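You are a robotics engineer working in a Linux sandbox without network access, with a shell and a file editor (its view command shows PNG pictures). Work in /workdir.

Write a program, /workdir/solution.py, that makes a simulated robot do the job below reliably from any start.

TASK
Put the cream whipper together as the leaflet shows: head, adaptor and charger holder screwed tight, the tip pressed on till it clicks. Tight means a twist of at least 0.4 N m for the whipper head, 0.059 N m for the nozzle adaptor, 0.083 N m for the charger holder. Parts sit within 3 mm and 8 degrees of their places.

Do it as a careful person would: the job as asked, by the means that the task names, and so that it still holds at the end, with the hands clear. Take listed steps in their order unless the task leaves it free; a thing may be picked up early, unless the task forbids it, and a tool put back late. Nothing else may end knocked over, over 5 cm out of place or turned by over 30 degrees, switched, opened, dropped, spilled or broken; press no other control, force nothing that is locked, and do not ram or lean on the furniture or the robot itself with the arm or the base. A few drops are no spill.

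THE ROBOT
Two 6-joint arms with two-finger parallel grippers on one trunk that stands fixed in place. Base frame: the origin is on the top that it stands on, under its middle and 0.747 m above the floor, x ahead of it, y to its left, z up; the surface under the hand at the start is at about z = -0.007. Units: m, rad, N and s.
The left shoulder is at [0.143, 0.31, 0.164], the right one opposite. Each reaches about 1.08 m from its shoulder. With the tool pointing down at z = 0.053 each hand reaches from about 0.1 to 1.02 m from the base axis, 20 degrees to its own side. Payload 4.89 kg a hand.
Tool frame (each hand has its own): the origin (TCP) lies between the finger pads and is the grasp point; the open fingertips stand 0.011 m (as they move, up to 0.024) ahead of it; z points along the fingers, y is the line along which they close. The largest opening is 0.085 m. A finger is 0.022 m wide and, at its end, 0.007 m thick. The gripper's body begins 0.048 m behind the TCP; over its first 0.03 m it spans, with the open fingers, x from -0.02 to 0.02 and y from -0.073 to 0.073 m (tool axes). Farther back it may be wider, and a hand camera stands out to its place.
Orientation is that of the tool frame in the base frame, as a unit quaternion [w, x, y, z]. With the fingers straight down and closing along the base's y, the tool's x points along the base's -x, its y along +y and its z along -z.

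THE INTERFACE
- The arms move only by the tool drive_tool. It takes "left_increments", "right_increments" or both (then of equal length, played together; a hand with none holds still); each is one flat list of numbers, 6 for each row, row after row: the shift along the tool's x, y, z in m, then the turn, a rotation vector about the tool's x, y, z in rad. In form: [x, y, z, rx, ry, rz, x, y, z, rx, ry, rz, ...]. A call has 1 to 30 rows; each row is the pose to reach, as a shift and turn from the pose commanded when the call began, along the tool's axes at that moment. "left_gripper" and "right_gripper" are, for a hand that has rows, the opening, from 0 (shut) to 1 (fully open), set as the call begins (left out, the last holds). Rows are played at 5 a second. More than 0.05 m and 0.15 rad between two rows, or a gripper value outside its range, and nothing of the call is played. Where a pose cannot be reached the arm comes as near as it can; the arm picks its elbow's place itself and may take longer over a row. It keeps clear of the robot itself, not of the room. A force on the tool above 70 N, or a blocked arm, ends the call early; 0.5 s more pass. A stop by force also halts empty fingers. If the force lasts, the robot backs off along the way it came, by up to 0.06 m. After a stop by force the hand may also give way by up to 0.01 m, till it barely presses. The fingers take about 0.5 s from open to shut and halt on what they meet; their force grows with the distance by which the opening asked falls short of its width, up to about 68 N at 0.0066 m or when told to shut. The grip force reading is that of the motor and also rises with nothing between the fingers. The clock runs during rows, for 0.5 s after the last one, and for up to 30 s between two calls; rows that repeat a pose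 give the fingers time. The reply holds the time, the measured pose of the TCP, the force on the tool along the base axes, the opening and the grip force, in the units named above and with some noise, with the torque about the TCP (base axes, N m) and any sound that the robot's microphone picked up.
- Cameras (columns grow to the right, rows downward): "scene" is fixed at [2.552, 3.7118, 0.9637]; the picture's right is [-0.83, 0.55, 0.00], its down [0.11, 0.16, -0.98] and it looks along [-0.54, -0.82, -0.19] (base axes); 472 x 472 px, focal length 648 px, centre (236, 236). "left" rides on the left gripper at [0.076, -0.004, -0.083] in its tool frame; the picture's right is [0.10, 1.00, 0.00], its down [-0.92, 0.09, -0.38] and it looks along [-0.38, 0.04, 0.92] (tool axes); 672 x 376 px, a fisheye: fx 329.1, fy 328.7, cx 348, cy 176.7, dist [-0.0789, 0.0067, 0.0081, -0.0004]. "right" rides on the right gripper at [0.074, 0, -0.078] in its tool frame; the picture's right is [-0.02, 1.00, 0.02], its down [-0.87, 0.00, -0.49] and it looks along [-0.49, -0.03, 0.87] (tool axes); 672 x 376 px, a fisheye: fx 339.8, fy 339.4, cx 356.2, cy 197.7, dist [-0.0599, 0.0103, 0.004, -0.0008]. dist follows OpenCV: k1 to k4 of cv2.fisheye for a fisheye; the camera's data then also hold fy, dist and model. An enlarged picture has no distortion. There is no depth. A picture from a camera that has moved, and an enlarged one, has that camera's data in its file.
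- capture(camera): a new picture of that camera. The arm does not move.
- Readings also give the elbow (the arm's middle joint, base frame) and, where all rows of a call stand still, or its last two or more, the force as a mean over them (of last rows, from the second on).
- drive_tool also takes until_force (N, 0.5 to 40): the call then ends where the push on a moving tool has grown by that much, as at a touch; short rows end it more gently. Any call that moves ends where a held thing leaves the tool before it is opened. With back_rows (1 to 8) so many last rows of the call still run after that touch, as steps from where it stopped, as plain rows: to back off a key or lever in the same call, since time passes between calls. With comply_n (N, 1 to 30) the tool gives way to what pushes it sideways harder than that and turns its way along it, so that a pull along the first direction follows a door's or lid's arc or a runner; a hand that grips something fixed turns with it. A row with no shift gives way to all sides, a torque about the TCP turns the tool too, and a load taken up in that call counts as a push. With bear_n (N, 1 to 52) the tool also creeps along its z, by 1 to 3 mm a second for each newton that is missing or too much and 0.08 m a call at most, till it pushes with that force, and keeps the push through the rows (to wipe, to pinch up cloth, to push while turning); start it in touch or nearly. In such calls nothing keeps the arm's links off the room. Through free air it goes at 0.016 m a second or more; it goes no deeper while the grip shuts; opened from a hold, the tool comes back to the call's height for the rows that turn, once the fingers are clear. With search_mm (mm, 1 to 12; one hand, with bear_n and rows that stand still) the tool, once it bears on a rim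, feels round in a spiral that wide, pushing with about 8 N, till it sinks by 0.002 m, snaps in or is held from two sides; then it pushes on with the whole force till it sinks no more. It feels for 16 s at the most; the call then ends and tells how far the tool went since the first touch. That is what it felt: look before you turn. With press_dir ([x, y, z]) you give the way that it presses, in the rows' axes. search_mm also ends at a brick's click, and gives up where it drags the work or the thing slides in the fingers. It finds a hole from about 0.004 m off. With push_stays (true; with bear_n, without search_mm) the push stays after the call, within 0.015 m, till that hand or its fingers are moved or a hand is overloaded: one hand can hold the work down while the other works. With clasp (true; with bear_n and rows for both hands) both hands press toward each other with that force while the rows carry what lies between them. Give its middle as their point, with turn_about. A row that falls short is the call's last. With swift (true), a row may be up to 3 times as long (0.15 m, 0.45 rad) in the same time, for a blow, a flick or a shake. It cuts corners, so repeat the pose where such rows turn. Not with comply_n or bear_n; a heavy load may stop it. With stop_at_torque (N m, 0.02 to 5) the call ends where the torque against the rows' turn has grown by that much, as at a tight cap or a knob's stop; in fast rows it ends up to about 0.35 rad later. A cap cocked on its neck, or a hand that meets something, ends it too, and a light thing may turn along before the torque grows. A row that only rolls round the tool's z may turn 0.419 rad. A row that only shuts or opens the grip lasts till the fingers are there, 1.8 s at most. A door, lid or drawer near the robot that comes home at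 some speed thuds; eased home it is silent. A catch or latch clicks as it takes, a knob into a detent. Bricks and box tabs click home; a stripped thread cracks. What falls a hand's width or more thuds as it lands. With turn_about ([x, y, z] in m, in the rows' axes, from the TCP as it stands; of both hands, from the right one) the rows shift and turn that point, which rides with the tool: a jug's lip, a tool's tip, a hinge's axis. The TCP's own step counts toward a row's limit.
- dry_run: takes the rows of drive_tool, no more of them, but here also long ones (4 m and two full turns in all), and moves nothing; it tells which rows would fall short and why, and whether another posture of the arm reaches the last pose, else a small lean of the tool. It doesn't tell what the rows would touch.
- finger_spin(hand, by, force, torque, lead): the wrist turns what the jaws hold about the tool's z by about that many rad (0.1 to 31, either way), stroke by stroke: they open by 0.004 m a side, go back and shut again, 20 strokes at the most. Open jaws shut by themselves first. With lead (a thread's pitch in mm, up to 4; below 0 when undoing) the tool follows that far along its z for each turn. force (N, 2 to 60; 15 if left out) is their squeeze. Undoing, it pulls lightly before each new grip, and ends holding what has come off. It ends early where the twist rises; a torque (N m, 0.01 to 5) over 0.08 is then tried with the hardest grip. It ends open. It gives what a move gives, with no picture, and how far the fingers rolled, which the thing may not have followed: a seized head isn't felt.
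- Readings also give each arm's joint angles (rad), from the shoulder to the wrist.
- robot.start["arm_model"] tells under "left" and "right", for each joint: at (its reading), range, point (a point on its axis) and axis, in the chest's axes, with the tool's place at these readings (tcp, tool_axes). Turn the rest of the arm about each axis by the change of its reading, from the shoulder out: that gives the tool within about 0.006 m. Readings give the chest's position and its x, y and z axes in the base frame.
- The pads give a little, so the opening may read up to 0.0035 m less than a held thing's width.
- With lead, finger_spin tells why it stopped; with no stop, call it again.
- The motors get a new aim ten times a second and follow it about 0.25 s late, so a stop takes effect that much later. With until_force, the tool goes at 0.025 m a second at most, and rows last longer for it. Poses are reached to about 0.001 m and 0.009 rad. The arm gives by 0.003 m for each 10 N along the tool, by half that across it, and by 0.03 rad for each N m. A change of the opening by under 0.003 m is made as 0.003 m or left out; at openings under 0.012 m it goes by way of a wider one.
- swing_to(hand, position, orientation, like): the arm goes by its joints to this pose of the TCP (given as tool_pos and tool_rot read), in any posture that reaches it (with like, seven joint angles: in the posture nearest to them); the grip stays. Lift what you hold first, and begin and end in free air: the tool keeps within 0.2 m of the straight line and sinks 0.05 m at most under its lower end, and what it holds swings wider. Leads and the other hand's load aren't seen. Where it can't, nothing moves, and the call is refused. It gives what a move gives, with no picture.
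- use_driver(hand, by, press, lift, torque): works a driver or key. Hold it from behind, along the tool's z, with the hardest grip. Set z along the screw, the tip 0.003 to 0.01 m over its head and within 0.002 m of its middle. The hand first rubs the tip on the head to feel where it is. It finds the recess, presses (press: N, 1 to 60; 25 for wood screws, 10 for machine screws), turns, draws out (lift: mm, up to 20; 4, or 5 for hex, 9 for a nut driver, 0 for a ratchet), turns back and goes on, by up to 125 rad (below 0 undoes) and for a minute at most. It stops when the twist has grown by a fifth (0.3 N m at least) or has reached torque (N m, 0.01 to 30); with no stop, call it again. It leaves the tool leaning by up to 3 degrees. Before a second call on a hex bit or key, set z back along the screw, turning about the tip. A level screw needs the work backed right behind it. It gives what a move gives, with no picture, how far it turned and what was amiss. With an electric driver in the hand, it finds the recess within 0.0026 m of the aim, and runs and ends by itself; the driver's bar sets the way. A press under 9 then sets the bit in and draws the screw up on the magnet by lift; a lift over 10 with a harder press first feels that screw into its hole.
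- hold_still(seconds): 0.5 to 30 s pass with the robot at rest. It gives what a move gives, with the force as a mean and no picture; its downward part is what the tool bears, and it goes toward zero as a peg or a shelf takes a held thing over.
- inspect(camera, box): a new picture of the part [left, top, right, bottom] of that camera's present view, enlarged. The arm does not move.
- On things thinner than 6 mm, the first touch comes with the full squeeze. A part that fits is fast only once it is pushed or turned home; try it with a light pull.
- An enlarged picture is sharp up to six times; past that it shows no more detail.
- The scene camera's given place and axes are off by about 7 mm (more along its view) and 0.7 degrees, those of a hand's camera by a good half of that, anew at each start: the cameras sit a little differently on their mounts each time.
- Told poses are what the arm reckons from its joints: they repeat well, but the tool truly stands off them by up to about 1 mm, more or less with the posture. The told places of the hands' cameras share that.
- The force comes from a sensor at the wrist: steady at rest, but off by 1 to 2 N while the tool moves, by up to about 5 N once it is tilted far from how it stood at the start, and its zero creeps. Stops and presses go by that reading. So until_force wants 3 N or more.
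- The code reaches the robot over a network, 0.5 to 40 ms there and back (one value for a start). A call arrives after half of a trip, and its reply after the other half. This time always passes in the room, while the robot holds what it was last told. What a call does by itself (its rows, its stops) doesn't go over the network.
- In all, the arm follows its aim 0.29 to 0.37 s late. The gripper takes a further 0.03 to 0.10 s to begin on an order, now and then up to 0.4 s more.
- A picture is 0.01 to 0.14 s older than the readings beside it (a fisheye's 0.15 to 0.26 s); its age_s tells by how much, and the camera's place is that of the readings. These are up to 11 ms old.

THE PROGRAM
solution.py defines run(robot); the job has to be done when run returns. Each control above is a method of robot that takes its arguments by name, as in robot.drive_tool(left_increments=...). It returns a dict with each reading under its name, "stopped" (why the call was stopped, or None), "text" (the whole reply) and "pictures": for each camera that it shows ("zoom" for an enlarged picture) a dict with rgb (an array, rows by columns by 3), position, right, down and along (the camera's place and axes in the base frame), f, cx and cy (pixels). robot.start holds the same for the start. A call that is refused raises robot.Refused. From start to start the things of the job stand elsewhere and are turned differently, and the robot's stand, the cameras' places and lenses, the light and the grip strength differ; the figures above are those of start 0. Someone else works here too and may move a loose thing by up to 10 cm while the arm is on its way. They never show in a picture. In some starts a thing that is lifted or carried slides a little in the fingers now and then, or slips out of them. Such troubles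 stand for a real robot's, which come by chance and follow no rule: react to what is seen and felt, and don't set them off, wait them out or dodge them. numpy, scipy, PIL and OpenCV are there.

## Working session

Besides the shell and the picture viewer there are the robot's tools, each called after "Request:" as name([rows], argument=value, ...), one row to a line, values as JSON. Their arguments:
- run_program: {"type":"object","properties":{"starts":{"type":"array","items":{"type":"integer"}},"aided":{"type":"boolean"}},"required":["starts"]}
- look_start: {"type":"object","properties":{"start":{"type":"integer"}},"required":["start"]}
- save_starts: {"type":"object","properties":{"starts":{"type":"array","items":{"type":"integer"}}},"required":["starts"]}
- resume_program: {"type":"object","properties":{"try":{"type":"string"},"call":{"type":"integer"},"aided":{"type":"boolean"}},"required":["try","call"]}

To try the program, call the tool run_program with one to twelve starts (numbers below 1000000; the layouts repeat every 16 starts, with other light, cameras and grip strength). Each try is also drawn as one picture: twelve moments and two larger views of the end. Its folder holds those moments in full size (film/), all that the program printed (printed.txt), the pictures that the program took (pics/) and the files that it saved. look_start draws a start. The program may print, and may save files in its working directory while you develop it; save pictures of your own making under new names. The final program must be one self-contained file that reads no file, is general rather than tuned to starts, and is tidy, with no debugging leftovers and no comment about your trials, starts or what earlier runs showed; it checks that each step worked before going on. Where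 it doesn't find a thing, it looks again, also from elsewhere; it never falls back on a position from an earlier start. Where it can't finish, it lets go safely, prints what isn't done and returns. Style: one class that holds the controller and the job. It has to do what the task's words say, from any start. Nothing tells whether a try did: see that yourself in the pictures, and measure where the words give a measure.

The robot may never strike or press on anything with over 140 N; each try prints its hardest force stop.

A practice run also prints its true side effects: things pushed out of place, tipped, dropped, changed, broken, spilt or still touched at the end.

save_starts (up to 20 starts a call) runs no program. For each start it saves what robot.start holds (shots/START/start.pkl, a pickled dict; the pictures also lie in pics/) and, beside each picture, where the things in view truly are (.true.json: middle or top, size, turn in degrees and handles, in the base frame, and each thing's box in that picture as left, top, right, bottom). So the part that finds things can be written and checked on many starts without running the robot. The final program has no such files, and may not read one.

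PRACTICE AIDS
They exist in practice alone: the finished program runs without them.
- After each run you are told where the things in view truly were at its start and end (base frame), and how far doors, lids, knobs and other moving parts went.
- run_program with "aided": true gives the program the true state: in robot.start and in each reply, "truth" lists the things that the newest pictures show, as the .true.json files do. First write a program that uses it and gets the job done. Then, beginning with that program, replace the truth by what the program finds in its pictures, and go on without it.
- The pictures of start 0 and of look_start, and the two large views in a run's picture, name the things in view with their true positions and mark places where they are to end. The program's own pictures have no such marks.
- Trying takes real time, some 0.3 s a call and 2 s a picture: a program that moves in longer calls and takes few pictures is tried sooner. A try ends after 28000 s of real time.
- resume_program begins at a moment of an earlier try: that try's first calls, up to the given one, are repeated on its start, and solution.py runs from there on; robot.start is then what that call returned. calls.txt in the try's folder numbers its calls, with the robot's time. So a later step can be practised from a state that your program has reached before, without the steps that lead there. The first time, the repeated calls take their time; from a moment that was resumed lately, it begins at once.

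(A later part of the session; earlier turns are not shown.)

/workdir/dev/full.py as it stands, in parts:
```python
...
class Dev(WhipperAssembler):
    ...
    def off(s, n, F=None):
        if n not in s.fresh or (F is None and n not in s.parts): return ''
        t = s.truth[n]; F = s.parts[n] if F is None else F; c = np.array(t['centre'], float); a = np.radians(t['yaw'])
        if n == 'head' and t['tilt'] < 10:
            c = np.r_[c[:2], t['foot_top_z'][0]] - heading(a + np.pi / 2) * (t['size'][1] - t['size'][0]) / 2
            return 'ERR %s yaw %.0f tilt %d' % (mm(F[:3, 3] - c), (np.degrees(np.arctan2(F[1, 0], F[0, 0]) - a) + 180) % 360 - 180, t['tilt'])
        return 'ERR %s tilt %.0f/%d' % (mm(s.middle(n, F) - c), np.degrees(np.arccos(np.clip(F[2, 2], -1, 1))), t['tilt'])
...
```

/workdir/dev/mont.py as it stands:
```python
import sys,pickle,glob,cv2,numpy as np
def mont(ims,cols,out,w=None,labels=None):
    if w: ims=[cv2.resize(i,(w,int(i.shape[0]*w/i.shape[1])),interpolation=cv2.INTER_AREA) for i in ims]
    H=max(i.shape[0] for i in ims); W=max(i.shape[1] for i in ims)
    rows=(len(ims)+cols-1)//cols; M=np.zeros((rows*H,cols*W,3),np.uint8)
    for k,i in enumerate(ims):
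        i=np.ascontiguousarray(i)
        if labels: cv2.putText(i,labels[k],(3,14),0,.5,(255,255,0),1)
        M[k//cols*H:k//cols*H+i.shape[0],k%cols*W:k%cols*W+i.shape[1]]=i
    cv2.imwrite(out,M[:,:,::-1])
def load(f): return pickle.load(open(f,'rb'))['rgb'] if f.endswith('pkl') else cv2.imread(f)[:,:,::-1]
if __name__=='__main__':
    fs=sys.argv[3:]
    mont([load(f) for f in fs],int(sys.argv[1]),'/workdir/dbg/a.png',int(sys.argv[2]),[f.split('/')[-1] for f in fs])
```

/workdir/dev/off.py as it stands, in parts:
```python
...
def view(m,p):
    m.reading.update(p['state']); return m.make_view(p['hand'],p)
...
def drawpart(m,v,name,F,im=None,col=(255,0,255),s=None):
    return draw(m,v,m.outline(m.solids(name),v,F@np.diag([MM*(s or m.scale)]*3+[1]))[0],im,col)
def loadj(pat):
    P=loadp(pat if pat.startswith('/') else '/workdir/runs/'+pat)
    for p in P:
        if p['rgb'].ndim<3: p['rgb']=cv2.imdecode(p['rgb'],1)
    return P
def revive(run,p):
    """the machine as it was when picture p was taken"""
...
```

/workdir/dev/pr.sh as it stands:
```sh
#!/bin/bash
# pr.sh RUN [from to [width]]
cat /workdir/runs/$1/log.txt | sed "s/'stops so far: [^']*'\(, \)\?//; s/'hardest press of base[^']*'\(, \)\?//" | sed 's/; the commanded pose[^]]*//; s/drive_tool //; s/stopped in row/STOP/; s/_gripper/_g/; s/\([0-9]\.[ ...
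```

View /workdir/dbg/a.png

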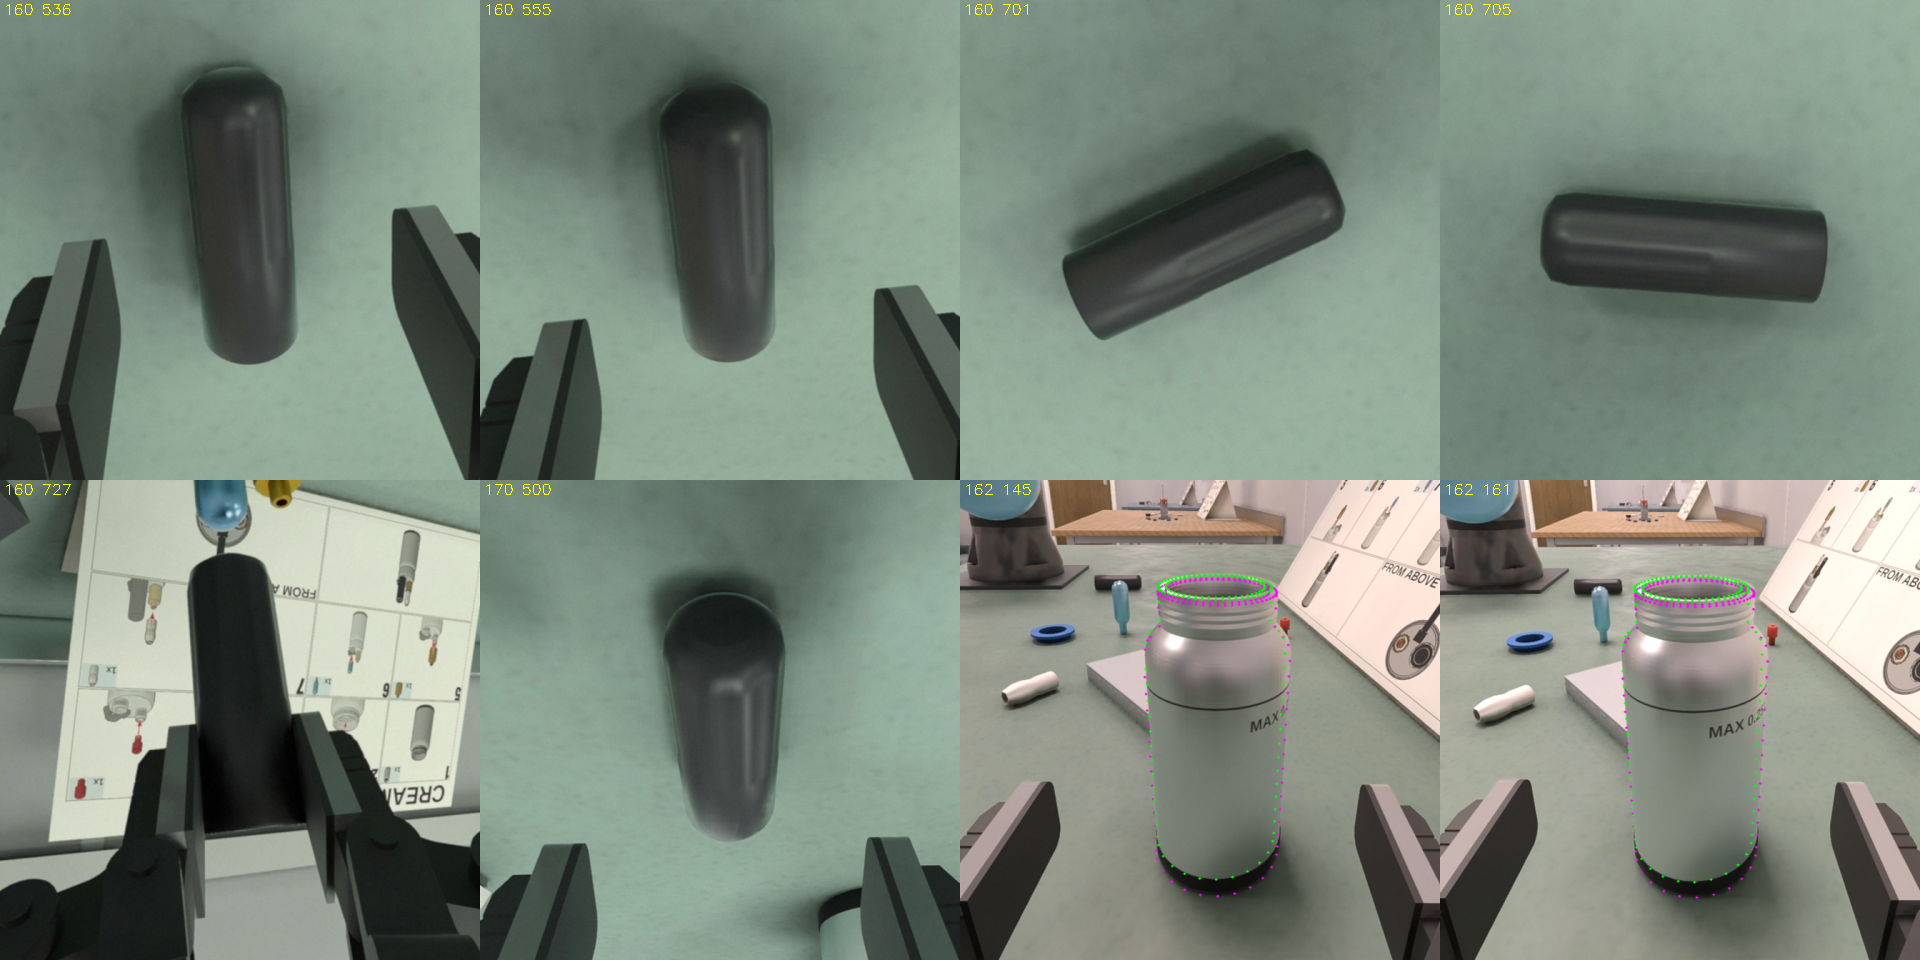

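```bash
cd /workdir; dev/pr.sh 085_start173 596 855 200; grep -n "stops so far" runs/085_start173/log.txt | head -2 | cut -c1-300
```

```text
#596 HOME holder (-0.0) ERR (0.4 -0.6 -0.5) tilt 0/0
#596 ===== add holder True sim 1213s real 2247s
#603 measure head [0.35,0.34,0.35] (-0.5 -0.2 0.0) ERR (0.7 -0.6 -0.1) yaw -1 tilt 0
#603 TAKE right tip lean 1 to axis 90
#607 sight right tip [0.5] (0.3 -0.1 0.0) ERR (0.0 -1.1 -0.1) tilt 89/89
#614 grip tip [0.39,0.4] (-0.5 -0.7 0.5) 1.6deg ERR (-0.5 -0.0 -0.6) tilt 90/89
#615    . R {} ['STOP 11: the held thing left the tool'] (358.4 -362.1 101.3) F [1.3,-0.9,1.0] M [0.02,0.1,0.01] w 0.0
#615 !! SETBACK ('the right arm did not get through') follow<travel<go<set_on<bring<add<persist
#639 examine tip (589.9 -400.8 -4.3) True [0.4,0.4,0.22,0.22,0.49] ERR (-0.8 -1.0 -0.0) tilt 90/89 
#639 RELOCATE tip
#639 TAKE right tip lean 0 to axis 90
#643 sight right tip [0.41] (0.4 -1.9 0.0) ERR (-1.5 -0.8 -0.0) tilt 90/89
#650 grip tip [0.42,0.42] (-1.4 0.1 1.1) 3.3deg ERR (-0.7 -1.2 0.1) tilt 87/89
#653 grip tip [0.41,0.42] (-0.1 -0.0 0.1) 0.1deg ERR (-0.9 -0.6 -0.3) tilt 90/92
#655    . R {'until_force': 4} ['STOP 8: force'] (485.9 -244.1 22.1) F [0.0,0.6,0.9] M [-0.1,-0.02,-0.03] w 0.0159
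#664 examine tip (485.3 -245.0 -4.3) True [0.34,0.34,0.18,0.18,0.36] ERR (0.3 -1.1 -0.0) tilt 90/89 
#671 measure head [0.31,0.31,0.31] (0.0 -0.2 0.0) ERR (0.7 -0.7 -0.1) yaw -0 tilt 0
#671 TAKE right tip lean -15 to axis 75
#676 sight right tip [0.37] (-1.6 -1.7 0.0) ERR (-1.5 -2.7 -0.0) tilt 90/89
#683 grip tip [0.36,0.36] (-0.7 -0.2 1.4) 1.3deg ERR (-0.7 -1.9 -0.1) tilt 89/88
#687 grip tip [0.37,0.37] (-0.2 0.0 0.1) 0.1deg ERR (-0.1 -0.0 1.3) tilt 0/1
#693    . R {'until_force': 4} ['STOP 4: force'] (268.9 -95.1 215.9) F [2.7,0.2,1.7] M [-0.1,0.01,0.15] w 0.0165
#693 foot tip (0.5 0.0 5.2)
#694    . R {'bear_n': 10,'search_mm': 3} ['the right tool went since the first touch: [0.0007,0.001,-0.001]',] (269.7 -94.1 213.7) F [0.2,-3.5,10.7] M [-0.18,0.25,0.27] w 0.0165
#694 foot tip (1.3 1.2 3.1)
#696    . R {} ['heard: thud,thud',] (269.5 -93.4 262.6) F [2.9,0.1,0.3] M [-0.1,0.06,0.19] w 0.0284
#700    . R {'until_force': 4} [] (250.6 -84.9 227.0) F [-0.5,0.5,1.3] M [-0.09,-0.06,-0.02] w 0.0
#702 !! SETBACK ('the tip is not on its seat') feel_top<fasten<add<persist
#728 examine tip (296.7 -228.7 -4.3) True [0.3,0.3,0.16,0.17,0.35] ERR (-1.0 -1.5 -0.0) tilt 90/89 
#735 measure head [0.29,0.29,0.29] (0.3 0.3 0.0) ERR (1.0 -0.5 -0.1) yaw -0 tilt 0
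#735 TAKE right tip lean 0 to axis 90
#741 sight right tip [0.43] (1.8 0.9 0.0) ERR (0.9 -0.6 -0.0) tilt 90/89
#748 grip tip [0.39,0.39] (-0.2 -0.3 1.0) 0.9deg ERR (-0.1 0.1 0.0) tilt 89/89
#752 grip tip [0.37,0.38] (-0.2 0.1 0.1) 0.2deg ERR (-1.1 -0.7 0.9) tilt 1/1
#754    . R {'until_force': 4} ['STOP 5: force'] (266.2 -93.4 203.9) F [3.0,0.3,0.4] M [-0.1,-0.02,0.17] w 0.0159
#754 foot tip (-0.8 0.4 4.9)
#755    . R {'bear_n': 10,'search_mm': 3} ['the right tool went since the first touch: [0.001,0.0007,-0.0011]',] (267.4 -92.7 201.7) F [0.0,-3.1,9.0] M [-0.13,0.16,0.22] w 0.0159
#755 foot tip (0.3 1.4 2.9)
#757    . R {} ['heard: thud',] (268.3 -92.0 250.0) F [3.1,-0.1,0.1] M [-0.11,-0.03,0.22] w 0.0287
#762    . R {'until_force': 4} [] (250.7 -84.2 226.3) F [-0.3,0.4,0.5] M [-0.05,-0.04,-0.01] w 0.0
#764 !! SETBACK ('the tip is not on its seat') feel_top<fasten<add<persist
#797 examine tip (276.8 -241.1 -4.3) True [0.35,0.2,0.21,0.35,0.44] ERR (-0.4 -1.2 -0.1) tilt 89/89 
#797 SITE True left ('(240.2 -71.8 -4.3)','(240.2 -71.8 -4.3)',array([ 0.87, 0.41, 2.55, 1.39,-1.4 , 0.  ])) 0s
#804 sight left head [0.38] (-0.7 -0.7 0.0) ERR (0.3 -1.1 -0.1) yaw -1 tilt 0
#814 measure head [0.3,0.3,0.3] (0.7 -0.1 0.0) ERR (-0.0 -1.2 -0.1) yaw 0 tilt 0
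#814 TAKE right tip lean -44 to axis 45
#818 sight right tip [0.45] (0.3 0.0 0.0) ERR (-0.3 -1.1 -0.1) tilt 89/89
#826 grip tip [0.31,0.31] (0.2 -0.6 -0.4) 1.6deg ERR (-0.3 -0.1 0.8) tilt 87/89
#830 grip tip [0.28,0.29] (-0.2 0.4 -0.3) 0.6deg ERR (-0.1 -1.0 -0.1) tilt 1/2
#837    . R {'until_force': 4} ['STOP 4: force'] (256.9 -100.2 215.9) F [1.0,-0.1,2.5] M [-0.14,0.22,0.18] w 0.0159
#837 foot tip (0.1 0.7 4.2)
#838    . R {'bear_n': 10,'search_mm': 3} ['the right tool went since the first touch: [0.0019,0.001,-0.0008]',] (258.7 -99.5 214.1) F [-2.8,-2.3,9.3] M [-0.06,0.36,0.16] w 0.0159
#838 foot tip (1.7 1.3 2.4)
#844    . R {'until_force': 4} ['STOP 6: force'] (250.7 -85.8 240.7) F [-0.4,0.1,2.7] M [-0.04,-0.04,-0.04] w 0.0
#845    . R {'bear_n': 32} [] (251.9 -84.0 235.6) F [-0.3,-0.6,32.7] M [-0.09,0.04,-0.02] w 0.0
#846    . R {'bear_n': 50} ['heard: snap',] (251.4 -85.1 231.6) F [-5.0,-6.4,48.5] M [-0.18,0.09,-0.03] w 0.0
#848 HOME tip (0.1) ERR (-0.1 -2.2 -0.2) tilt 0/2
#848 ===== add tip True sim 1676s real 3180s
#855 ===== clear_away True sim 1692s real 3202s
46:#231    . R {'bear_n': 32} ['stops so far: 1, the hardest at 70 N', 'stopped in row 5 (right hand): the force on the tool passed its limit at 70 N (the readings are from after the stop)'] (241.4 -72.5 149.4) F [-0.4, 0.1, 0.1] M [0.0, -0.04, 0.0] w 0.0319
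47:#232    . R {'bear_n': 50} ['stops so far: 1, the hardest at 70 N'] (242.2 -71.9 148.8) F [-10.0, -12.2, 52.7] M [-0.06, 0.45, -0.04] w 0.0325
```

```bash
cd /workdir; dev/pr.sh 085_start175 449 1010 190
```

```text
#449 HOME holder (0.1) ERR (0.8 -0.5 -0.3) tilt 0/0
#449 ===== add holder True sim 878s real 1789s
#456 measure head [0.26,0.26,0.26] (-0.5 0.0 0.0) ERR (-0.2 -0.4 -0.7) yaw -1 tilt 0
#456 TAKE right tip lean 15 to axis 105
#460 sight right tip [0.47] (-0.1 0.5 0.0) ERR (0.3 0.8 0.0) tilt 90/89
#468 grip tip [0.39,0.39] (-0.3 -0.4 1.0) 2.4deg ERR (0.4 0.5 -0.2) tilt 87/89
#472 grip tip [0.38,0.38] (0.2 0.0 -0.2) 1.0deg ERR (0.1 0.4 -0.1) tilt 1/2
#475    . R {'until_force': 4} ['STOP 4: force'] (283.1 -43.3 196.5) F [-4.8,-6.9,2.2] M [-0.34,0.0,-1.1] w 0.0163
#475 foot tip (0.0 -0.2 4.7)
#476    . R {'bear_n': 10,'search_mm': 3} ['the right tool went since the first touch: [0.001,0.0011,-0.0016]'] (283.9 -41.8 193.4) F [-9.1,-8.4,9.8] M [-0.32,0.26,-1.03] w 0.0163
#476 foot tip (0.5 1.3 1.9)
#483    . R {'until_force': 4} [] (265.0 -33.4 221.7) F [-0.8,-0.4,0.7] M [0.06,-0.13,0.01] w 0.0
#485 !! SETBACK ('the tip is not on its seat') feel_top<fasten<add<persist
#510 examine tip (273.1 80.0 -8.2) True [0.3,0.17,0.3,0.16,0.38] ERR (0.4 0.4 0.2) tilt 88/89 
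#510 RELOCATE tip
#514 TAKE left tip lean -43 to axis 45
#521 sight left tip [0.23] (-1.6 -0.3 0.0) ERR (-1.2 -0.1 0.2) tilt 88/89
#528 grip tip [0.15,0.15] (0.0 0.0 0.0) 0.0deg ERR (-2.2 -0.5 0.2) tilt 88/89
#528 !! SETBACK ("the tip can't be made out in the fingers") measure_grip<take<relocate<bring<add<persist
#532    . L {'until_force': 4} [] (251.6 79.0 18.8) F [0.9,-1.0,0.0] M [0.07,0.04,0.1] w 0.016
#542 examine tip (266.3 79.6 -8.2) True [0.4,0.4,0.2,0.2,0.56] ERR (-0.2 -0.1 -0.0) tilt 89/89 
#542 RELOCATE tip
#542 TAKE left tip lean -44 to axis 45
#547 sight left tip [0.22] (-1.4 -0.2 0.0) ERR (-1.6 -0.3 -0.0) tilt 89/89
#554 grip tip [0.15,0.15] (0.0 0.0 0.0) 0.0deg ERR (-1.3 0.6 -0.2) tilt 89/89
#554 !! SETBACK ("the tip can't be made out in the fingers") measure_grip<take<relocate<bring<add<persist
#558    . L {'until_force': 4} [] (243.3 77.0 18.7) F [1.2,-1.3,-0.3] M [0.1,0.03,0.12] w 0.016
#568 examine tip (266.5 78.3 -8.2) True [0.45,0.45,0.23,0.45,0.54] ERR (0.3 0.4 0.0) tilt 90/89 
#568 SITE True right ('(249.9 -27.6 -8.2)','(249.9 -27.6 -8.2)',array([ 1.05, 0.41, 2.65, 1.48,-2.  ,-0.  ])) 1s
#576 sight right head [0.41] (1.1 0.3 0.0) ERR (0.9 -0.2 -0.7) yaw 0 tilt 0
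#586 measure head [0.25,0.25,0.25] (-0.2 0.1 0.0) ERR (0.3 -0.9 -0.7) yaw 1 tilt 0
#586 TAKE left tip lean 15 to axis 90
#591 sight left tip [0.45] (-0.6 -0.3 0.0) ERR (-0.3 0.0 0.0) tilt 90/89
#598 grip tip [0.26,0.3] (-0.4 -0.2 0.8) 0.9deg ERR (-0.4 0.1 0.2) tilt 89/89
#602 grip tip [0.34,0.34] (0.1 0.0 -0.1) 0.1deg ERR (0.8 -0.1 1.0) tilt 0/1
#610    . L {'until_force': 4} ['STOP 4: force'] (283.2 -50.5 201.8) F [1.4,1.6,-2.9] M [0.33,0.34,0.39] w 0.0152
#610 foot tip (-0.3 -0.2 4.8)
#611    . L {'bear_n': 10,'search_mm': 3} ['the left tool went since the first touch: [0.0003,-0.0011,-0.0027]','heard: thud','STOP 8: the held thing left the tool'] (283.6 -51.6 198.9) F [0
#611 !! SETBACK ('the tip did not go on') set_on<bring<add<persist
#621 examine tip (266.3 -33.0 162.2) False [0.09,0.14,0.06,0.05,0.14]  
#644 examine tip (340.3 257.7 -8.2) True [0.39,0.4,0.18,0.39,0.45] ERR (0.5 0.2 0.0) tilt 90/89 
#651 measure head [0.31,0.31,0.31] (-0.3 0.2 0.0) ERR (-0.4 -0.6 -0.7) yaw 0 tilt 0
#651 TAKE left tip lean -15 to axis 75
#656 sight left tip [0.38] (0.4 -0.9 0.0) ERR (0.7 -0.7 0.0) tilt 90/89
#663 grip tip [0.31,0.31] (-0.2 0.5 0.4) 0.8deg ERR (0.3 -1.0 -0.3) tilt 90/89
#667 grip tip [0.39,0.39] (-0.3 -0.0 0.3) 0.2deg ERR (0.1 0.3 0.6) tilt 0/1
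#673    . L {'until_force': 4} ['STOP 4: force'] (281.1 -46.5 210.2) F [2.1,2.1,-2.8] M [0.18,0.3,0.35] w 0.016
#673 foot tip (-0.0 -0.1 5.3)
#674    . L {'bear_n': 10,'search_mm': 3} ['the left tool went since the first touch: [0.0015,0.0012,-0.0012]'] (282.8 -45.4 208.0) F [-2.8,0.0,3.3] M [0.18,0.59,0.38] w 0.016
#674 foot tip (1.2 0.9 3.2)
#674 !! SETBACK ('the tip did not go on') set_on<bring<add<persist
#679    . L {'until_force': 4} [] (343.9 238.9 19.4) F [0.2,0.2,-1.2] M [0.01,0.01,0.01] w 0.016
#688 examine tip (341.7 256.1 -8.2) True [0.32,0.32,0.18,0.17,0.54] ERR (0.7 -0.7 -0.1) tilt 89/89 
#695 measure head [0.28,0.28,0.28] (0.1 0.0 0.0) ERR (0.5 -0.5 -0.7) yaw 1 tilt 0
#695 TAKE left tip lean -14 to axis 75
#701 sight left tip [0.41] (0.3 -1.0 0.0) ERR (1.0 -1.6 -0.1) tilt 89/89
#708 grip tip [0.29,0.29] (-0.8 0.6 -0.1) 1.3deg ERR (-0.2 -0.9 0.3) tilt 90/89
#712 grip tip [0.36,0.36] (-0.0 0.0 -0.0) 0.1deg ERR (-0.4 -0.3 0.8) tilt 0/1
#717    . L {'until_force': 4} ['STOP 4: force'] (278.3 -48.4 213.5) F [0.5,2.1,-2.2] M [0.18,0.26,0.31] w 0.016
#717 foot tip (-0.2 -0.1 4.8)
#718    . L {'bear_n': 10,'search_mm': 3} ['the left tool went since the first touch: [-0.0012,0.0013,-0.0011]'] (277.2 -47.0 212.2) F [4.7,-1.5,5.4] M [0.23,0.22,0.28] w 0.016
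#718 foot tip (-1.0 1.6 3.6)
#718 !! SETBACK ('the tip did not go on') set_on<bring<add<persist
#723    . L {'until_force': 4} [] (346.2 236.2 19.4) F [0.3,-0.1,-0.7] M [0.04,0.03,0.03] w 0.016
#732 examine tip (343.4 256.8 -8.2) True [0.42,0.42,0.23,0.23,0.54] ERR (0.2 -0.0 -0.1) tilt 89/89 
#739 measure head [0.3,0.3,0.3] (-0.3 -0.2 0.0) ERR (0.1 -0.7 -0.7) yaw 0 tilt 0
#739 TAKE left tip lean -14 to axis 75
#744 sight left tip [0.39] (0.6 -0.9 0.0) ERR (0.6 -0.9 -0.1) tilt 89/89
#753 grip tip [0.25,0.26] (-1.1 0.1 0.8) 0.9deg ERR (0.3 0.4 -0.9) tilt 90/89
#757 grip tip [0.3,0.34] (-0.4 -0.1 0.3) 0.2deg ERR (-0.8 0.5 -0.3) tilt 0/1
#759    . L {'until_force': 4} ['STOP 5: force'] (279.2 -49.4 204.5) F [1.4,1.9,-2.0] M [0.2,0.28,0.36] w 0.016
#759 foot tip (-0.2 0.6 3.3)
#760    . L {'bear_n': 10,'search_mm': 3} ['the left tool went since the first touch: [0.0012,0.0,-0.001]'] (280.3 -49.4 203.1) F [-1.6,0.5,4.2] M [0.28,0.51,0.47] w 0.016
#760 foot tip (1.0 0.8 1.9)
#762    . L {} ['heard: thud,thud'] (280.9 -48.8 251.5) F [1.5,2.0,-3.3] M [0.27,0.32,0.33] w 0.0285
#767    . L {'until_force': 4} [] (266.0 -34.0 221.0) F [0.9,-0.5,-0.9] M [0.05,0.12,0.02] w 0.0
#769 !! SETBACK ('the tip is not on its seat') feel_top<fasten<add<persist
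#801 examine tip (486.9 157.6 -8.2) True [0.34,0.34,0.17,0.17,0.41] ERR (-0.5 0.7 0.0) tilt 90/89 
#801 SITE True right ('(250.2 -27.3 -8.2)','(250.2 -27.3 -8.2)',array([ 1.05, 0.41, 2.64, 1.48,-1.99,-0.  ])) 0s
#809 sight right head [0.39] (-0.0 -0.6 0.0) ERR (0.1 -0.3 -0.7) yaw 1 tilt 0
#820 measure head [0.31,0.31,0.31] (0.4 0.5 0.0) ERR (-0.5 -0.9 -0.7) yaw 0 tilt 0
#820 TAKE left tip lean -15 to axis 75
#824 sight left tip [0.41] (0.8 -1.2 0.0) ERR (0.3 -0.4 0.0) tilt 90/89
#831 grip tip [0.28,0.28] (0.1 0.3 0.4) 1.1deg ERR (0.4 -0.5 -0.3) tilt 89/88
#835 grip tip [0.32,0.32] (-0.1 0.1 -0.0) 0.2deg ERR (0.6 0.3 0.8) tilt 0/1
#843    . L {'until_force': 4} ['STOP 4: force'] (279.0 -48.8 210.3) F [1.2,2.3,-3.1] M [0.23,0.3,0.36] w 0.016
#843 foot tip (0.3 0.6 5.5)
#844    . L {'bear_n': 10,'search_mm': 3} ['the left tool went since the first touch: [0.0018,0.0003,-0.001]'] (280.7 -48.8 208.1) F [-3.6,1.5,2.8] M [0.24,0.49,0.4] w 0.016
#844 foot tip (1.9 0.9 3.5)
#844 !! SETBACK ('the tip did not go on') set_on<bring<add<persist
#849    . L {'until_force': 4} [] (496.7 140.6 20.9) F [0.5,0.2,-1.3] M [0.02,0.08,0.05] w 0.016
#858 examine tip (488.7 155.3 -8.2) True [0.38,0.38,0.19,0.19,0.49] ERR (-0.2 -0.4 0.4) tilt 88/89 
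#865 measure head [0.35,0.35,0.35] (-0.0 0.2 0.0) ERR (0.5 -0.7 -0.7) yaw -0 tilt 0
#865 TAKE left tip lean 13 to axis 75
#870 sight left tip [0.49] (-0.3 0.3 0.0) ERR (-0.5 -0.1 0.4) tilt 88/89
#877 grip tip [0.41,0.41] (-0.3 0.3 0.7) 0.6deg ERR (-0.3 0.3 -0.4) tilt 88/89
#881 grip tip [0.32,0.32] (0.0 -0.0 0.1) 0.2deg ERR (-0.3 0.1 0.0) tilt 0/1
#883    . L {'until_force': 4} ['STOP 4: force'] (285.4 -34.2 200.7) F [0.7,1.2,-2.7] M [-0.08,0.57,0.28] w 0.016
#883 foot tip (-0.7 0.1 4.3)
#884    . L {'bear_n': 10,'search_mm': 3} ['the left tool went since the first touch: [0.0005,-0.0021,-0.0009]'] (286.3 -36.2 199.0) F [1.1,6.0,4.1] M [0.05,0.74,0.28] w 0.016
#884 foot tip (-0.0 -1.5 2.8)
#887    . L {'left_g': 0.0} ['heard: thud'] (286.2 -37.1 246.9) F [1.6,2.0,-3.9] M [-0.09,0.6,0.29] w 0.0
#890    . L {'until_force': 4} [] (266.3 -34.2 221.2) F [0.5,0.0,-0.9] M [0.0,0.07,0.0] w 0.0
#892 !! SETBACK ('the tip is not on its seat') feel_top<fasten<add<persist
#917 examine tip (296.1 -241.2 -8.2) True [0.13,0.1,0.13,0.13,0.23] ERR (51.4 -116.0 2.1) tilt 83/89 
#917 examine tip (512.3 -772.7 -8.2) False [] ERR (51.4 -116.0 2.1) tilt 83/89 
#917 examine tip (892.8 -393.4 -8.2) False [] ERR (51.4 -116.0 2.1) tilt 83/89 
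#924 examine tip (232.7 -122.5 -8.2) True [0.3,0.3,0.17,0.17,0.41] ERR (-0.1 0.3 -0.0) tilt 89/89 
#924 RELOCATE tip
#928 TAKE left tip lean -29 to axis 60
#930    . R {} ["right: row 10 (row 10: the arm can't take that pose from this posture; short by 0.01 m and 0.07 rad)"] (160.1 68.1 604.7) F [-3.6,-4.9,2.0] M [-0.21,-0.02,-0.75] w 0.0851
#930 !! SETBACK ('the right arm did not get through') follow<travel<park<take<relocate<bring<add<persist
#931 RELOCATE tip
#931 TAKE left tip lean -14 to axis 75
#937 sight left tip [0.51] (0.4 -1.1 0.0) ERR (0.5 -0.9 -0.0) tilt 89/89
#944 grip tip [0.44,0.44] (-0.6 0.3 0.5) 1.0deg ERR (0.1 -0.9 0.0) tilt 90/89
#948 grip tip [0.3,0.3] (0.2 -0.1 -0.1) 0.1deg ERR (0.0 0.2 0.7) tilt 0/1
#950    . L {'until_force': 4} ['STOP 7: force'] (383.1 54.9 33.5) F [2.4,-0.6,-1.3] M [-0.27,0.12,-0.29] w 0.016
#960 examine tip (380.0 35.1 -8.2) True [0.27,0.15,0.14,0.15,0.3] ERR (-0.0 0.1 0.2) tilt 0/0 
#968 sight right head [0.4] (-0.3 -0.6 0.0) ERR (0.2 -1.2 -0.7) yaw 0 tilt 0
#978 measure head [0.37,0.37,0.14] (1.2 0.3 0.0) ERR (0.3 -0.9 -0.7) yaw -1 tilt 0
#978 TAKE left tip lean -15 to axis 15
#983 sight left tip [0.28] (-0.0 0.2 0.0) ERR (-0.0 0.2 0.2) tilt 0/0
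#990 grip tip [0.22,0.22] (-0.2 0.1 0.1) 0.8deg ERR (-0.9 -0.1 -0.0) tilt 1/0
#993 grip tip [0.43,0.42] (0.1 0.0 -0.1) 0.2deg ERR (-0.0 0.1 0.0) tilt 0/1
#998    . L {'until_force': 4} ['STOP 5: force'] (270.7 -37.0 213.3) F [-0.3,0.8,-0.8] M [-0.11,0.11,0.07] w 0.016
#998 foot tip (0.2 -0.2 4.0)
#999    . L {'bear_n': 10,'search_mm': 3} ['the left tool went since the first touch: [0.0018,-0.0002,-0.001]'] (272.4 -37.4 211.9) F [-3.5,1.6,7.1] M [-0.11,0.28,0.07] w 0.016
#999 foot tip (1.6 -0.6 2.6)
#1000    . L {} ['heard: thud'] (271.5 -37.1 212.6) F [0.5,0.7,-1.3] M [-0.09,0.1,0.04] w 0.028
#1005    . L {'until_force': 4} [] (266.5 -34.1 221.6) F [0.9,0.0,-0.5] M [0.0,0.12,0.02] w 0.0
#1007 !! SETBACK ('the tip is not on its seat') feel_top<fasten<add<persist
```

```bash
cd /workdir; for d in runs/085_start* runs/067_start* runs/06[0-6]_start*; do [ -f $d/log.txt ] || continue; n=$(grep -c "foot tip" $d/log.txt); [ $n -gt 0 ] || continue; case $d in *173|*175) continue;; esac; echo "== $d $(grep -o 'scale 1\?[0-9.]*' $d/log.txt | head -1)"; a=$(grep "foot tip" $d/log.txt | head -1 | sed 's/#\([0-9]*\).*/\1/'); dev/pr.sh $(basename $d) $((a-8)) $((a+14)) 170 | grep -v "=====\|TAKE\|sight"; done 2>&1 | head -150
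```

```text
== runs/085_start161 scale 1.074
#617 grip tip [0.38,0.38] (0.2 0.0 0.6) 0.3deg ERR (0.5 0.3 -0.7) tilt 90/89
#622 grip tip [0.37,0.39] (-0.0 0.0 0.0) 0.1deg ERR (-0.3 -0.1 -0.1) tilt 0/1
#625    . L {'until_force': 4} ['STOP 6: force'] (477.1 -76.8 218.8) F [-0.6,1.4,-1.7] M [-0.01,-0.11,0.2] w 0.0168
#625 foot tip (-0.0 -0.1 1.4)
#625 foot tip (-0.0 -0.1 1.4)
#631    . L {'until_force': 4} ['STOP 7: force'] (461.1 -89.7 246.8) F [-0.2,0.0,0.2] M [-0.01,-0.03,0.02] w 0.0
#632    . L {'bear_n': 32} ['heard: snap'] (461.5 -90.3 240.5) F [-5.2,2.1,30.5] M [0.09,0.0,-0.02] w 0.0
#634 HOME tip (0.4) ERR (0.2 -0.1 0.0) tilt 0/0
== runs/085_start163 scale 1.008
#624 grip tip [0.28,0.28] (0.0 0.0 -0.1) 0.1deg ERR (-0.2 -0.6 0.8) tilt 0/1
#630    . R {'until_force': 4} ['STOP 6: force'] (346.9 154.6 212.0) F [-0.3,0.0,-2.5] M [-0.02,0.0,0.02] w 0.0156
#630 foot tip (-0.1 0.2 1.0)
#630 foot tip (-0.1 0.2 1.0)
#637    . R {'until_force': 4} ['STOP 7: force'] (347.1 154.5 234.0) F [0.6,0.2,0.3] M [0.01,0.08,0.02] w 0.0
#638    . R {'bear_n': 32} ['heard: snap'] (347.0 155.5 227.5) F [-2.0,-0.4,32.3] M [-0.07,0.17,0.0] w 0.0
#640 HOME tip (-0.4) ERR (-0.6 -0.2 -0.6) tilt 0/1
== runs/085_start167 scale 1.057
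#718 grip tip [0.3,0.3] (-0.1 -0.0 0.3) 0.1deg ERR (0.7 0.2 0.5) tilt 0/0
#726    . R {'until_force': 4} ['STOP 5: force'] (177.2 11.5 218.1) F [-1.8,3.2,-5.1] M [0.18,-0.38,-0.45] w 0.0165
#726 foot tip (-0.3 0.1 2.4)
#727    . R {'bear_n': 10,'search_mm': 3} ['the right tool went since the first touch: [0.0003,0.0018,-0.0013]'] (177.0 13.0 216.2) F [-3.9,-2.2,4.6] M [0.15,-0.52,-0.59]
#727 foot tip (-0.1 1.4 0.6)
#734    . R {'until_force': 4} ['STOP 6: force'] (193.9 24.4 245.1) F [0.9,-0.7,0.5] M [0.15,0.13,0.04] w 0.0
#735    . R {'bear_n': 32} [] (194.5 24.9 241.6) F [1.6,-2.5,33.3] M [0.01,0.23,0.04] w 0.0
#736    . R {'bear_n': 50} ['heard: snap'] (194.3 25.1 237.7) F [-0.7,-4.0,51.2] M [-0.02,0.2,0.03] w 0.0
#738 HOME tip (-0.8) ERR (0.1 -1.9 0.6) tilt 0/0
== runs/085_start169 scale 1.000
#697 grip tip [0.35,0.35] (0.2 0.0 -0.3) 0.1deg ERR (-0.8 0.3 0.9) tilt 0/1
#705    . R {'until_force': 4} ['STOP 4: force'] (192.5 47.5 214.1) F [0.2,-1.5,5.1] M [-0.34,0.2,0.01] w 0.0151
#705 foot tip (-0.1 0.1 5.5)
#706    . R {'bear_n': 10,'search_mm': 3} ['the right tool went since the first touch: [-0.0008,0.0016,-0.0011]'] (191.4 48.9 211.2) F [1.5,-4.3,8.5] M [-0.2,-0.03,0.02] 
#706 foot tip (-1.0 1.3 2.6)
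#713    . R {'until_force': 4} ['STOP 6: force'] (191.8 48.2 234.7) F [0.6,0.5,2.4] M [-0.09,0.11,0.01] w 0.0
#714    . R {'bear_n': 32} ['heard: snap'] (191.1 48.7 225.3) F [-3.6,-4.6,32.7] M [-0.16,0.33,0.06] w 0.0
#716 HOME tip (0.4) ERR (-0.0 0.7 0.2) tilt 0/0
== runs/085_start170 scale 1.041
#938 grip tip [0.22,0.23] (-0.8 -0.0 1.3) 1.9deg ERR (0.4 0.6 0.6) tilt 2/1
#946    . R {'until_force': 4} ['STOP 6: force'] (177.9 11.0 211.4) F [-1.2,1.2,-1.0] M [0.0,-0.05,-0.13] w 0.0158
#946 foot tip (0.2 -0.0 2.3)
#947    . R {'bear_n': 10,'search_mm': 3} ['the right tool went since the first touch: [0.0012,0.0013,-0.0018]'] (179.0 12.5 208.1) F [-4.8,-2.2,6.9] M [-0.05,0.0,-0.06] 
#947 foot tip (1.5 1.1 -1.0)
#953    . R {'until_force': 4} ['STOP 6: force'] (193.9 24.4 236.0) F [-2.1,1.2,1.2] M [-0.17,-0.23,0.0] w 0.0
#954    . R {'bear_n': 32} ['heard: snap'] (193.8 24.6 231.3) F [-4.4,0.3,26.5] M [-0.09,-0.18,-0.03] w 0.0
#956 HOME tip (0.4) ERR (0.2 -0.1 0.6) tilt 0/0
== runs/085_start171 scale 1.057
#647 grip tip [0.38,0.38] (-0.2 -0.1 0.2) 0.2deg ERR (-0.5 0.1 0.5) tilt 0/1
#653    . R {'until_force': 4} ['STOP 5: force'] (169.3 19.9 218.6) F [-0.9,0.3,-0.2] M [0.09,-0.04,-0.06] w 0.0163
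#653 foot tip (-0.5 -0.3 3.4)
#654    . R {'bear_n': 10,'search_mm': 3} ['the right tool went since the first touch: [0.0,-0.0007,-0.0033]'] (169.1 19.1 214.7) F [1.4,2.4,5.4] M [0.26,-0.24,0.0] w 0.0
#654 foot tip (-0.5 -1.0 -0.4)
#660    . R {'until_force': 4} ['STOP 5: force'] (185.9 33.6 243.1) F [0.3,0.2,3.2] M [-0.09,0.02,0.02] w 0.0
#661    . R {'bear_n': 32} [] (186.8 34.2 241.4) F [-0.3,0.3,30.8] M [-0.09,0.01,-0.01] w 0.0
#662    . R {'bear_n': 50} ['heard: snap'] (186.6 35.0 237.2) F [-3.4,-1.9,50.9] M [-0.27,0.17,-0.03] w 0.0
#664 HOME tip (-0.2) ERR (-0.3 -0.5 0.2) tilt 0/0
== runs/085_start172 scale 1.025
#748 grip tip [0.25,0.25] (-0.5 -0.1 0.2) 0.5deg ERR (-0.9 -1.0 -0.1) tilt 0/1
#755    . R {'until_force': 4} ['STOP 5: force'] (167.9 -94.7 198.2) F [2.5,-2.4,-2.5] M [0.03,-0.31,-0.28] w 0.016
#755 foot tip (-0.6 0.1 2.6)
#756    . R {'bear_n': 10,'search_mm': 3} ['the right tool went since the first touch: [-0.001,0.0004,-0.0016]'] (166.9 -93.8 196.0) F [7.4,-2.0,9.1] M [0.0,-0.3,-0.28] w
#756 foot tip (-1.8 0.8 0.5)
#763    . R {'until_force': 4} ['STOP 7: force'] (150.1 -97.1 229.2) F [0.1,-0.2,1.4] M [0.0,0.0,0.03] w 0.0
#764    . R {'bear_n': 32} ['heard: snap'] (150.0 -96.8 224.2) F [-2.7,-2.1,30.9] M [-0.06,0.06,0.01] w 0.0
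#766 HOME tip (0.6) ERR (-0.4 -1.1 -0.3) tilt 0/1
== runs/085_start174 scale 1.115
#668 grip tip [0.26,0.26] (-0.3 -0.4 0.7) 0.8deg ERR (-1.0 -0.4 -0.6) tilt 89/89
#671 grip tip [0.36,0.36] (-0.2 0.0 0.1) 0.1deg ERR (0.2 -0.1 0.1) tilt 0/1
#673    . R {'until_force': 4} ['STOP 4: force'] (297.6 40.3 224.3) F [0.1,0.0,-1.6] M [0.23,0.06,-0.2] w 0.0177
#673 foot tip (0.1 -0.3 4.1)
#674    . R {'bear_n': 10,'search_mm': 3} ['the right tool went since the first touch: [0.0002,-0.0007,-0.0071]','heard: snap','STOP 8: it sank and bears again,or is held
#674 foot tip (-0.2 -0.0 -4.8)
#681    . R {'until_force': 4} ['STOP 7: force'] (288.3 57.5 243.1) F [0.7,-1.2,-1.7] M [0.19,0.1,-0.03] w 0.0
#683 HOME tip (0.4) ERR (-0.2 0.2 -0.2) tilt 0/1
== runs/067_start100 scale 1.008
#630 grip tip [0.34,0.35] (0.2 -0.0 -0.1) 2.4deg ERR (0.3 0.2 0.5) tilt 3/1
#638    . L {'until_force': 4} ['STOP 7: force'] (507.5 21.3 206.3) F [-0.5,-0.1,-1.9] M [-0.09,-0.12,0.07] w 0.0156
#638 foot tip (0.4 0.3 -1.0)
#638 foot tip (0.4 0.3 -1.0)
#644    . L {'until_force': 4} ['STOP 7: force'] (493.1 33.1 231.1) F [-0.2,-0.2,0.4] M [0.02,-0.01,-0.02] w 0.0
#645    . L {'bear_n': 50} ['heard: snap',] (493.6 32.3 226.4) F [-5.9,1.6,51.1] M [0.07,0.17,0.01] w 0.0
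#647 HOME tip (-0.5) ERR (0.3 -0.6 0.3) tilt 0/0
== runs/067_start101 scale 1.041
#568 grip tip [0.29,0.29] (-0.8 0.8 0.5) 1.4deg ERR (-0.7 -0.0 -0.1) tilt 90/89
#573 grip tip [0.31,0.32] (-0.4 -0.1 0.4) 0.2deg ERR (0.7 0.7 0.8) tilt 0/1
#575    . R {'until_force': 4} ['STOP 5: force'] (244.6 -17.0 212.1) F [1.9,-1.0,-3.7] M [-0.05,0.08,0.08] w 0.016
#575 foot tip (-0.3 0.1 3.2)
#576    . R {'bear_n': 20,'search_mm': 3} ['the right tool went since the first touch: [0.0019,-0.0007,-0.0019]'] (246.0 -18.2 209.5) F [-3.6,-0.9,7.3] M [0.1,0.07,0.21] 
#576 foot tip (1.2 -0.5 0.8)
#582    . R {'until_force': 4} ['STOP 7: force'] (262.2 -7.3 235.9) F [-0.7,1.0,1.0] M [-0.1,-0.1,0.0] w 0.0
#583    . R {'bear_n': 50} ['heard: snap'] (262.3 -6.5 231.5) F [-7.5,-4.9,50.4] M [-0.22,0.13,-0.02] w 0.0
#585 HOME tip (1.2) ERR (0.0 0.9 -0.4) tilt 0/0
== runs/067_start102 scale 1.057
#516 grip tip [0.4,0.4] (0.0 0.0 0.0) 0.2deg ERR (0.6 0.0 0.5) tilt 0/1
#521    . R {'until_force': 4} ['STOP 5: force'] (236.3 21.5 199.0) F [-6.1,-2.8,0.9] M [-0.38,-0.11,-0.62] w 0.0168
#521 foot tip (0.2 0.1 1.7)
#521 foot tip (0.2 0.1 1.7)
#528    . R {'until_force': 4} ['STOP 7: force'] (219.5 31.8 241.6) F [-0.1,-0.6,0.2] M [0.09,-0.04,0.01] w 0.0
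#529    . R {'bear_n': 50} ['heard: snap'] (220.2 32.4 235.5) F [-3.1,-5.1,49.4] M [-0.18,-0.02,-0.02] w 0.0
#531 HOME tip (1.4) ERR (-0.3 0.4 0.3) tilt 0/0
== runs/067_start104 scale 1.066
#758 grip tip [0.35,0.35] (0.1 0.1 0.1) 0.2deg ERR (-0.1 0.1 0.3) tilt 90/89
#762 grip tip [0.33,0.33] (0.1 0.0 -0.1) 0.2deg ERR (-0.0 0.4 0.1) tilt 0/1
#764    . L {'until_force': 4} ['STOP 6: force'] (349.4 -131.0 219.4) F [1.8,-0.4,-1.7] M [0.06,0.09,-0.01] w 0.0163
#764 foot tip (-0.4 0.4 1.5)
#764 foot tip (-0.4 0.4 1.5)
#770    . L {'until_force': 4} ['STOP 6: force'] (363.5 -138.8 244.8) F [-0.3,0.8,0.9] M [-0.12,-0.13,0.0] w 0.0
#771    . L {'bear_n': 50} ['heard: snap'] (362.6 -140.1 237.0) F [-6.4,5.0,49.4] M [0.18,0.19,0.0] w 0.0
#773 HOME tip (-1.2) ERR (-0.1 -0.1 -0.2) tilt 0/1
== runs/067_start108 scale 1.025
#1057 grip tip [0.62,0.63] (-0.5 0.1 0.9) 1.7deg ERR (-0.5 0.3 -0.6) tilt 88/89
#1061 grip tip [0.54,0.54] (0.0 -0.0 0.1) 0.1deg ERR (0.2 -0.5 0.5) tilt 0/1
#1063    . R {'until_force': 4} ['STOP 5: force'] (118.9 -70.8 209.4) F [2.1,2.1,2.1] M [-0.16,0.35,-0.25] w 0.0161
#1063 foot tip (0.3 -0.3 3.5)
#1064    . R {'bear_n': 20,'search_mm': 3} ['the right tool went since the first touch: [-0.0002,-0.0016,-0.0028]',] (118.7 -72.4 206.0) F [3.5,2.7,8.3] M [-0.26,0.28,-0.
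#1064 foot tip (0.7 -1.6 0.1)
#1066    . R {} ['right: row 3 (row 3: the arm would meet the other arm; short by 0.017 m and 0.0 rad)',] (118.0 -73.1 236.9) F [2.7,2.2,0.7] M [-0.18,0.31,-0.31] w 0.028
#1068    . R {} ['heard: thud',] (125.5 -88.2 254.3) F [0.4,0.3,-0.1] M [-0.05,0.06,0.01] w 0.0
#1071    . R {'until_force': 4} [] (125.7 -88.3 220.5) F [0.7,0.0,0.7] M [0.0,0.09,0.03] w 0.0
#1073 !! SETBACK ('the tip is not on its seat') feel_top<fasten<add<persist
```

```bash
cd /workdir; sed -n '474,478p;672,676p' runs/085_start175/calls.txt | cut -c1-400; grep -h "search_mm" runs/085_start17[0135]/log.txt | cut -c1-330 | head -12
cd dev; cat > /tmp/t.py <<'EOF'
exec(open('/workdir/dev/off.py').read())
ims=[];lab=[]
for run,pats in [('085_start175',['p045[0-6]*','p0472*','p0486*','p0667*','p0993*','p0449*']),('085_start173',['p06[67][0-9]_measure_h*','p0687*','p0848*'])]:
  for pat in pats:
    for p in loadj(f'{run}/{pat}'):
        m=revive(run,p); v=view(m,p); im=p['rgb'].copy()
        im=drawpart(m,v,'head',m.parts['head'])
        ims.append(im); lab.append(f"{run[-3:]} {p['calls']}")
mont(ims,4,'/workdir/dbg/a.png',500,lab)
EOF
python3 - < /tmp/t.py
```

```text
474 913.4 s drive_tool
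475 914.7 s drive_tool
476 931.9 s drive_tool
477 933.9 s drive_tool
478 935.1 s drive_tool
672 1256.0 s drive_tool
673 1257.3 s drive_tool
674 1274.5 s drive_tool
675 1275.5 s hold_still
676 1276.9 s drive_tool
#390    . R {'bear_n': 20, 'search_mm': 3} ['the right tool went since the first touch: [0.002, -0.0002, 0.0001]'] (198.0 27.6 179.2) F [-6.7, 0.4, 9.7] M [0.09, 0.07, 0.02] w 0.0115
#947    . R {'bear_n': 10, 'search_mm': 3} ['the right tool went since the first touch: [0.0012, 0.0013, -0.0018]'] (179.0 12.5 208.1) F [-4.8, -2.2, 6.9] M [-0.05, 0.0, -0.06] w 0.0158
#654    . R {'bear_n': 10, 'search_mm': 3} ['the right tool went since the first touch: [0.0, -0.0007, -0.0033]'] (169.1 19.1 214.7) F [1.4, 2.4, 5.4] M [0.26, -0.24, 0.0] w 0.0163
#518    . R {'bear_n': 10, 'search_mm': 3} ['the right tool went since the first touch: [-0.0036, 0.0, -0.0028]', 'stops so far: 1, the hardest at 70 N'] (240.8 -57.0 205.0) F [8.0, -0.2, 5.0] M [-0.23, -0.41, 0.01] w 0.0252
#694    . R {'bear_n': 10, 'search_mm': 3} ['the right tool went since the first touch: [0.0007, 0.001, -0.001]', 'stops so far: 1, the hardest at 70 N'] (269.7 -94.1 213.7) F [0.2, -3.5, 10.7] M [-0.18, 0.25, 0.27] w 0.0165
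#755    . R {'bear_n': 10, 'search_mm': 3} ['the right tool went since the first touch: [0.001, 0.0007, -0.0011]', 'stops so far: 1, the hardest at 70 N'] (267.4 -92.7 201.7) F [0.0, -3.1, 9.0] M [-0.13, 0.16, 0.22] w 0.0159
#838    . R {'bear_n': 10, 'search_mm': 3} ['the right tool went since the first touch: [0.0019, 0.001, -0.0008]', 'stops so far: 1, the hardest at 70 N'] (258.7 -99.5 214.1) F [-2.8, -2.3, 9.3] M [-0.06, 0.36, 0.16] w 0.0159
#476    . R {'bear_n': 10, 'search_mm': 3} ['the right tool went since the first touch: [0.001, 0.0011, -0.0016]'] (283.9 -41.8 193.4) F [-9.1, -8.4, 9.8] M [-0.32, 0.26, -1.03] w 0.0163
#611    . L {'bear_n': 10, 'search_mm': 3} ['the left tool went since the first touch: [0.0003, -0.0011, -0.0027]', 'heard: thud', 'stopped in row 8 (left hand): the held thing left the tool'] (283.6 -51.6 198.9) F [0.9, 2.7, -3.9] M [0.36, 0.38, 0.38] w 0.0
#674    . L {'bear_n': 10, 'search_mm': 3} ['the left tool went since the first touch: [0.0015, 0.0012, -0.0012]'] (282.8 -45.4 208.0) F [-2.8, 0.0, 3.3] M [0.18, 0.59, 0.38] w 0.016
#718    . L {'bear_n': 10, 'search_mm': 3} ['the left tool went since the first touch: [-0.0012, 0.0013, -0.0011]'] (277.2 -47.0 212.2) F [4.7, -1.5, 5.4] M [0.23, 0.22, 0.28] w 0.016
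#760    . L {'bear_n': 10, 'search_mm': 3} ['the left tool went since the first touch: [0.0012, 0.0, -0.001]'] (280.3 -49.4 203.1) F [-1.6, 0.5, 4.2] M [0.28, 0.51, 0.47] w 0.016
```

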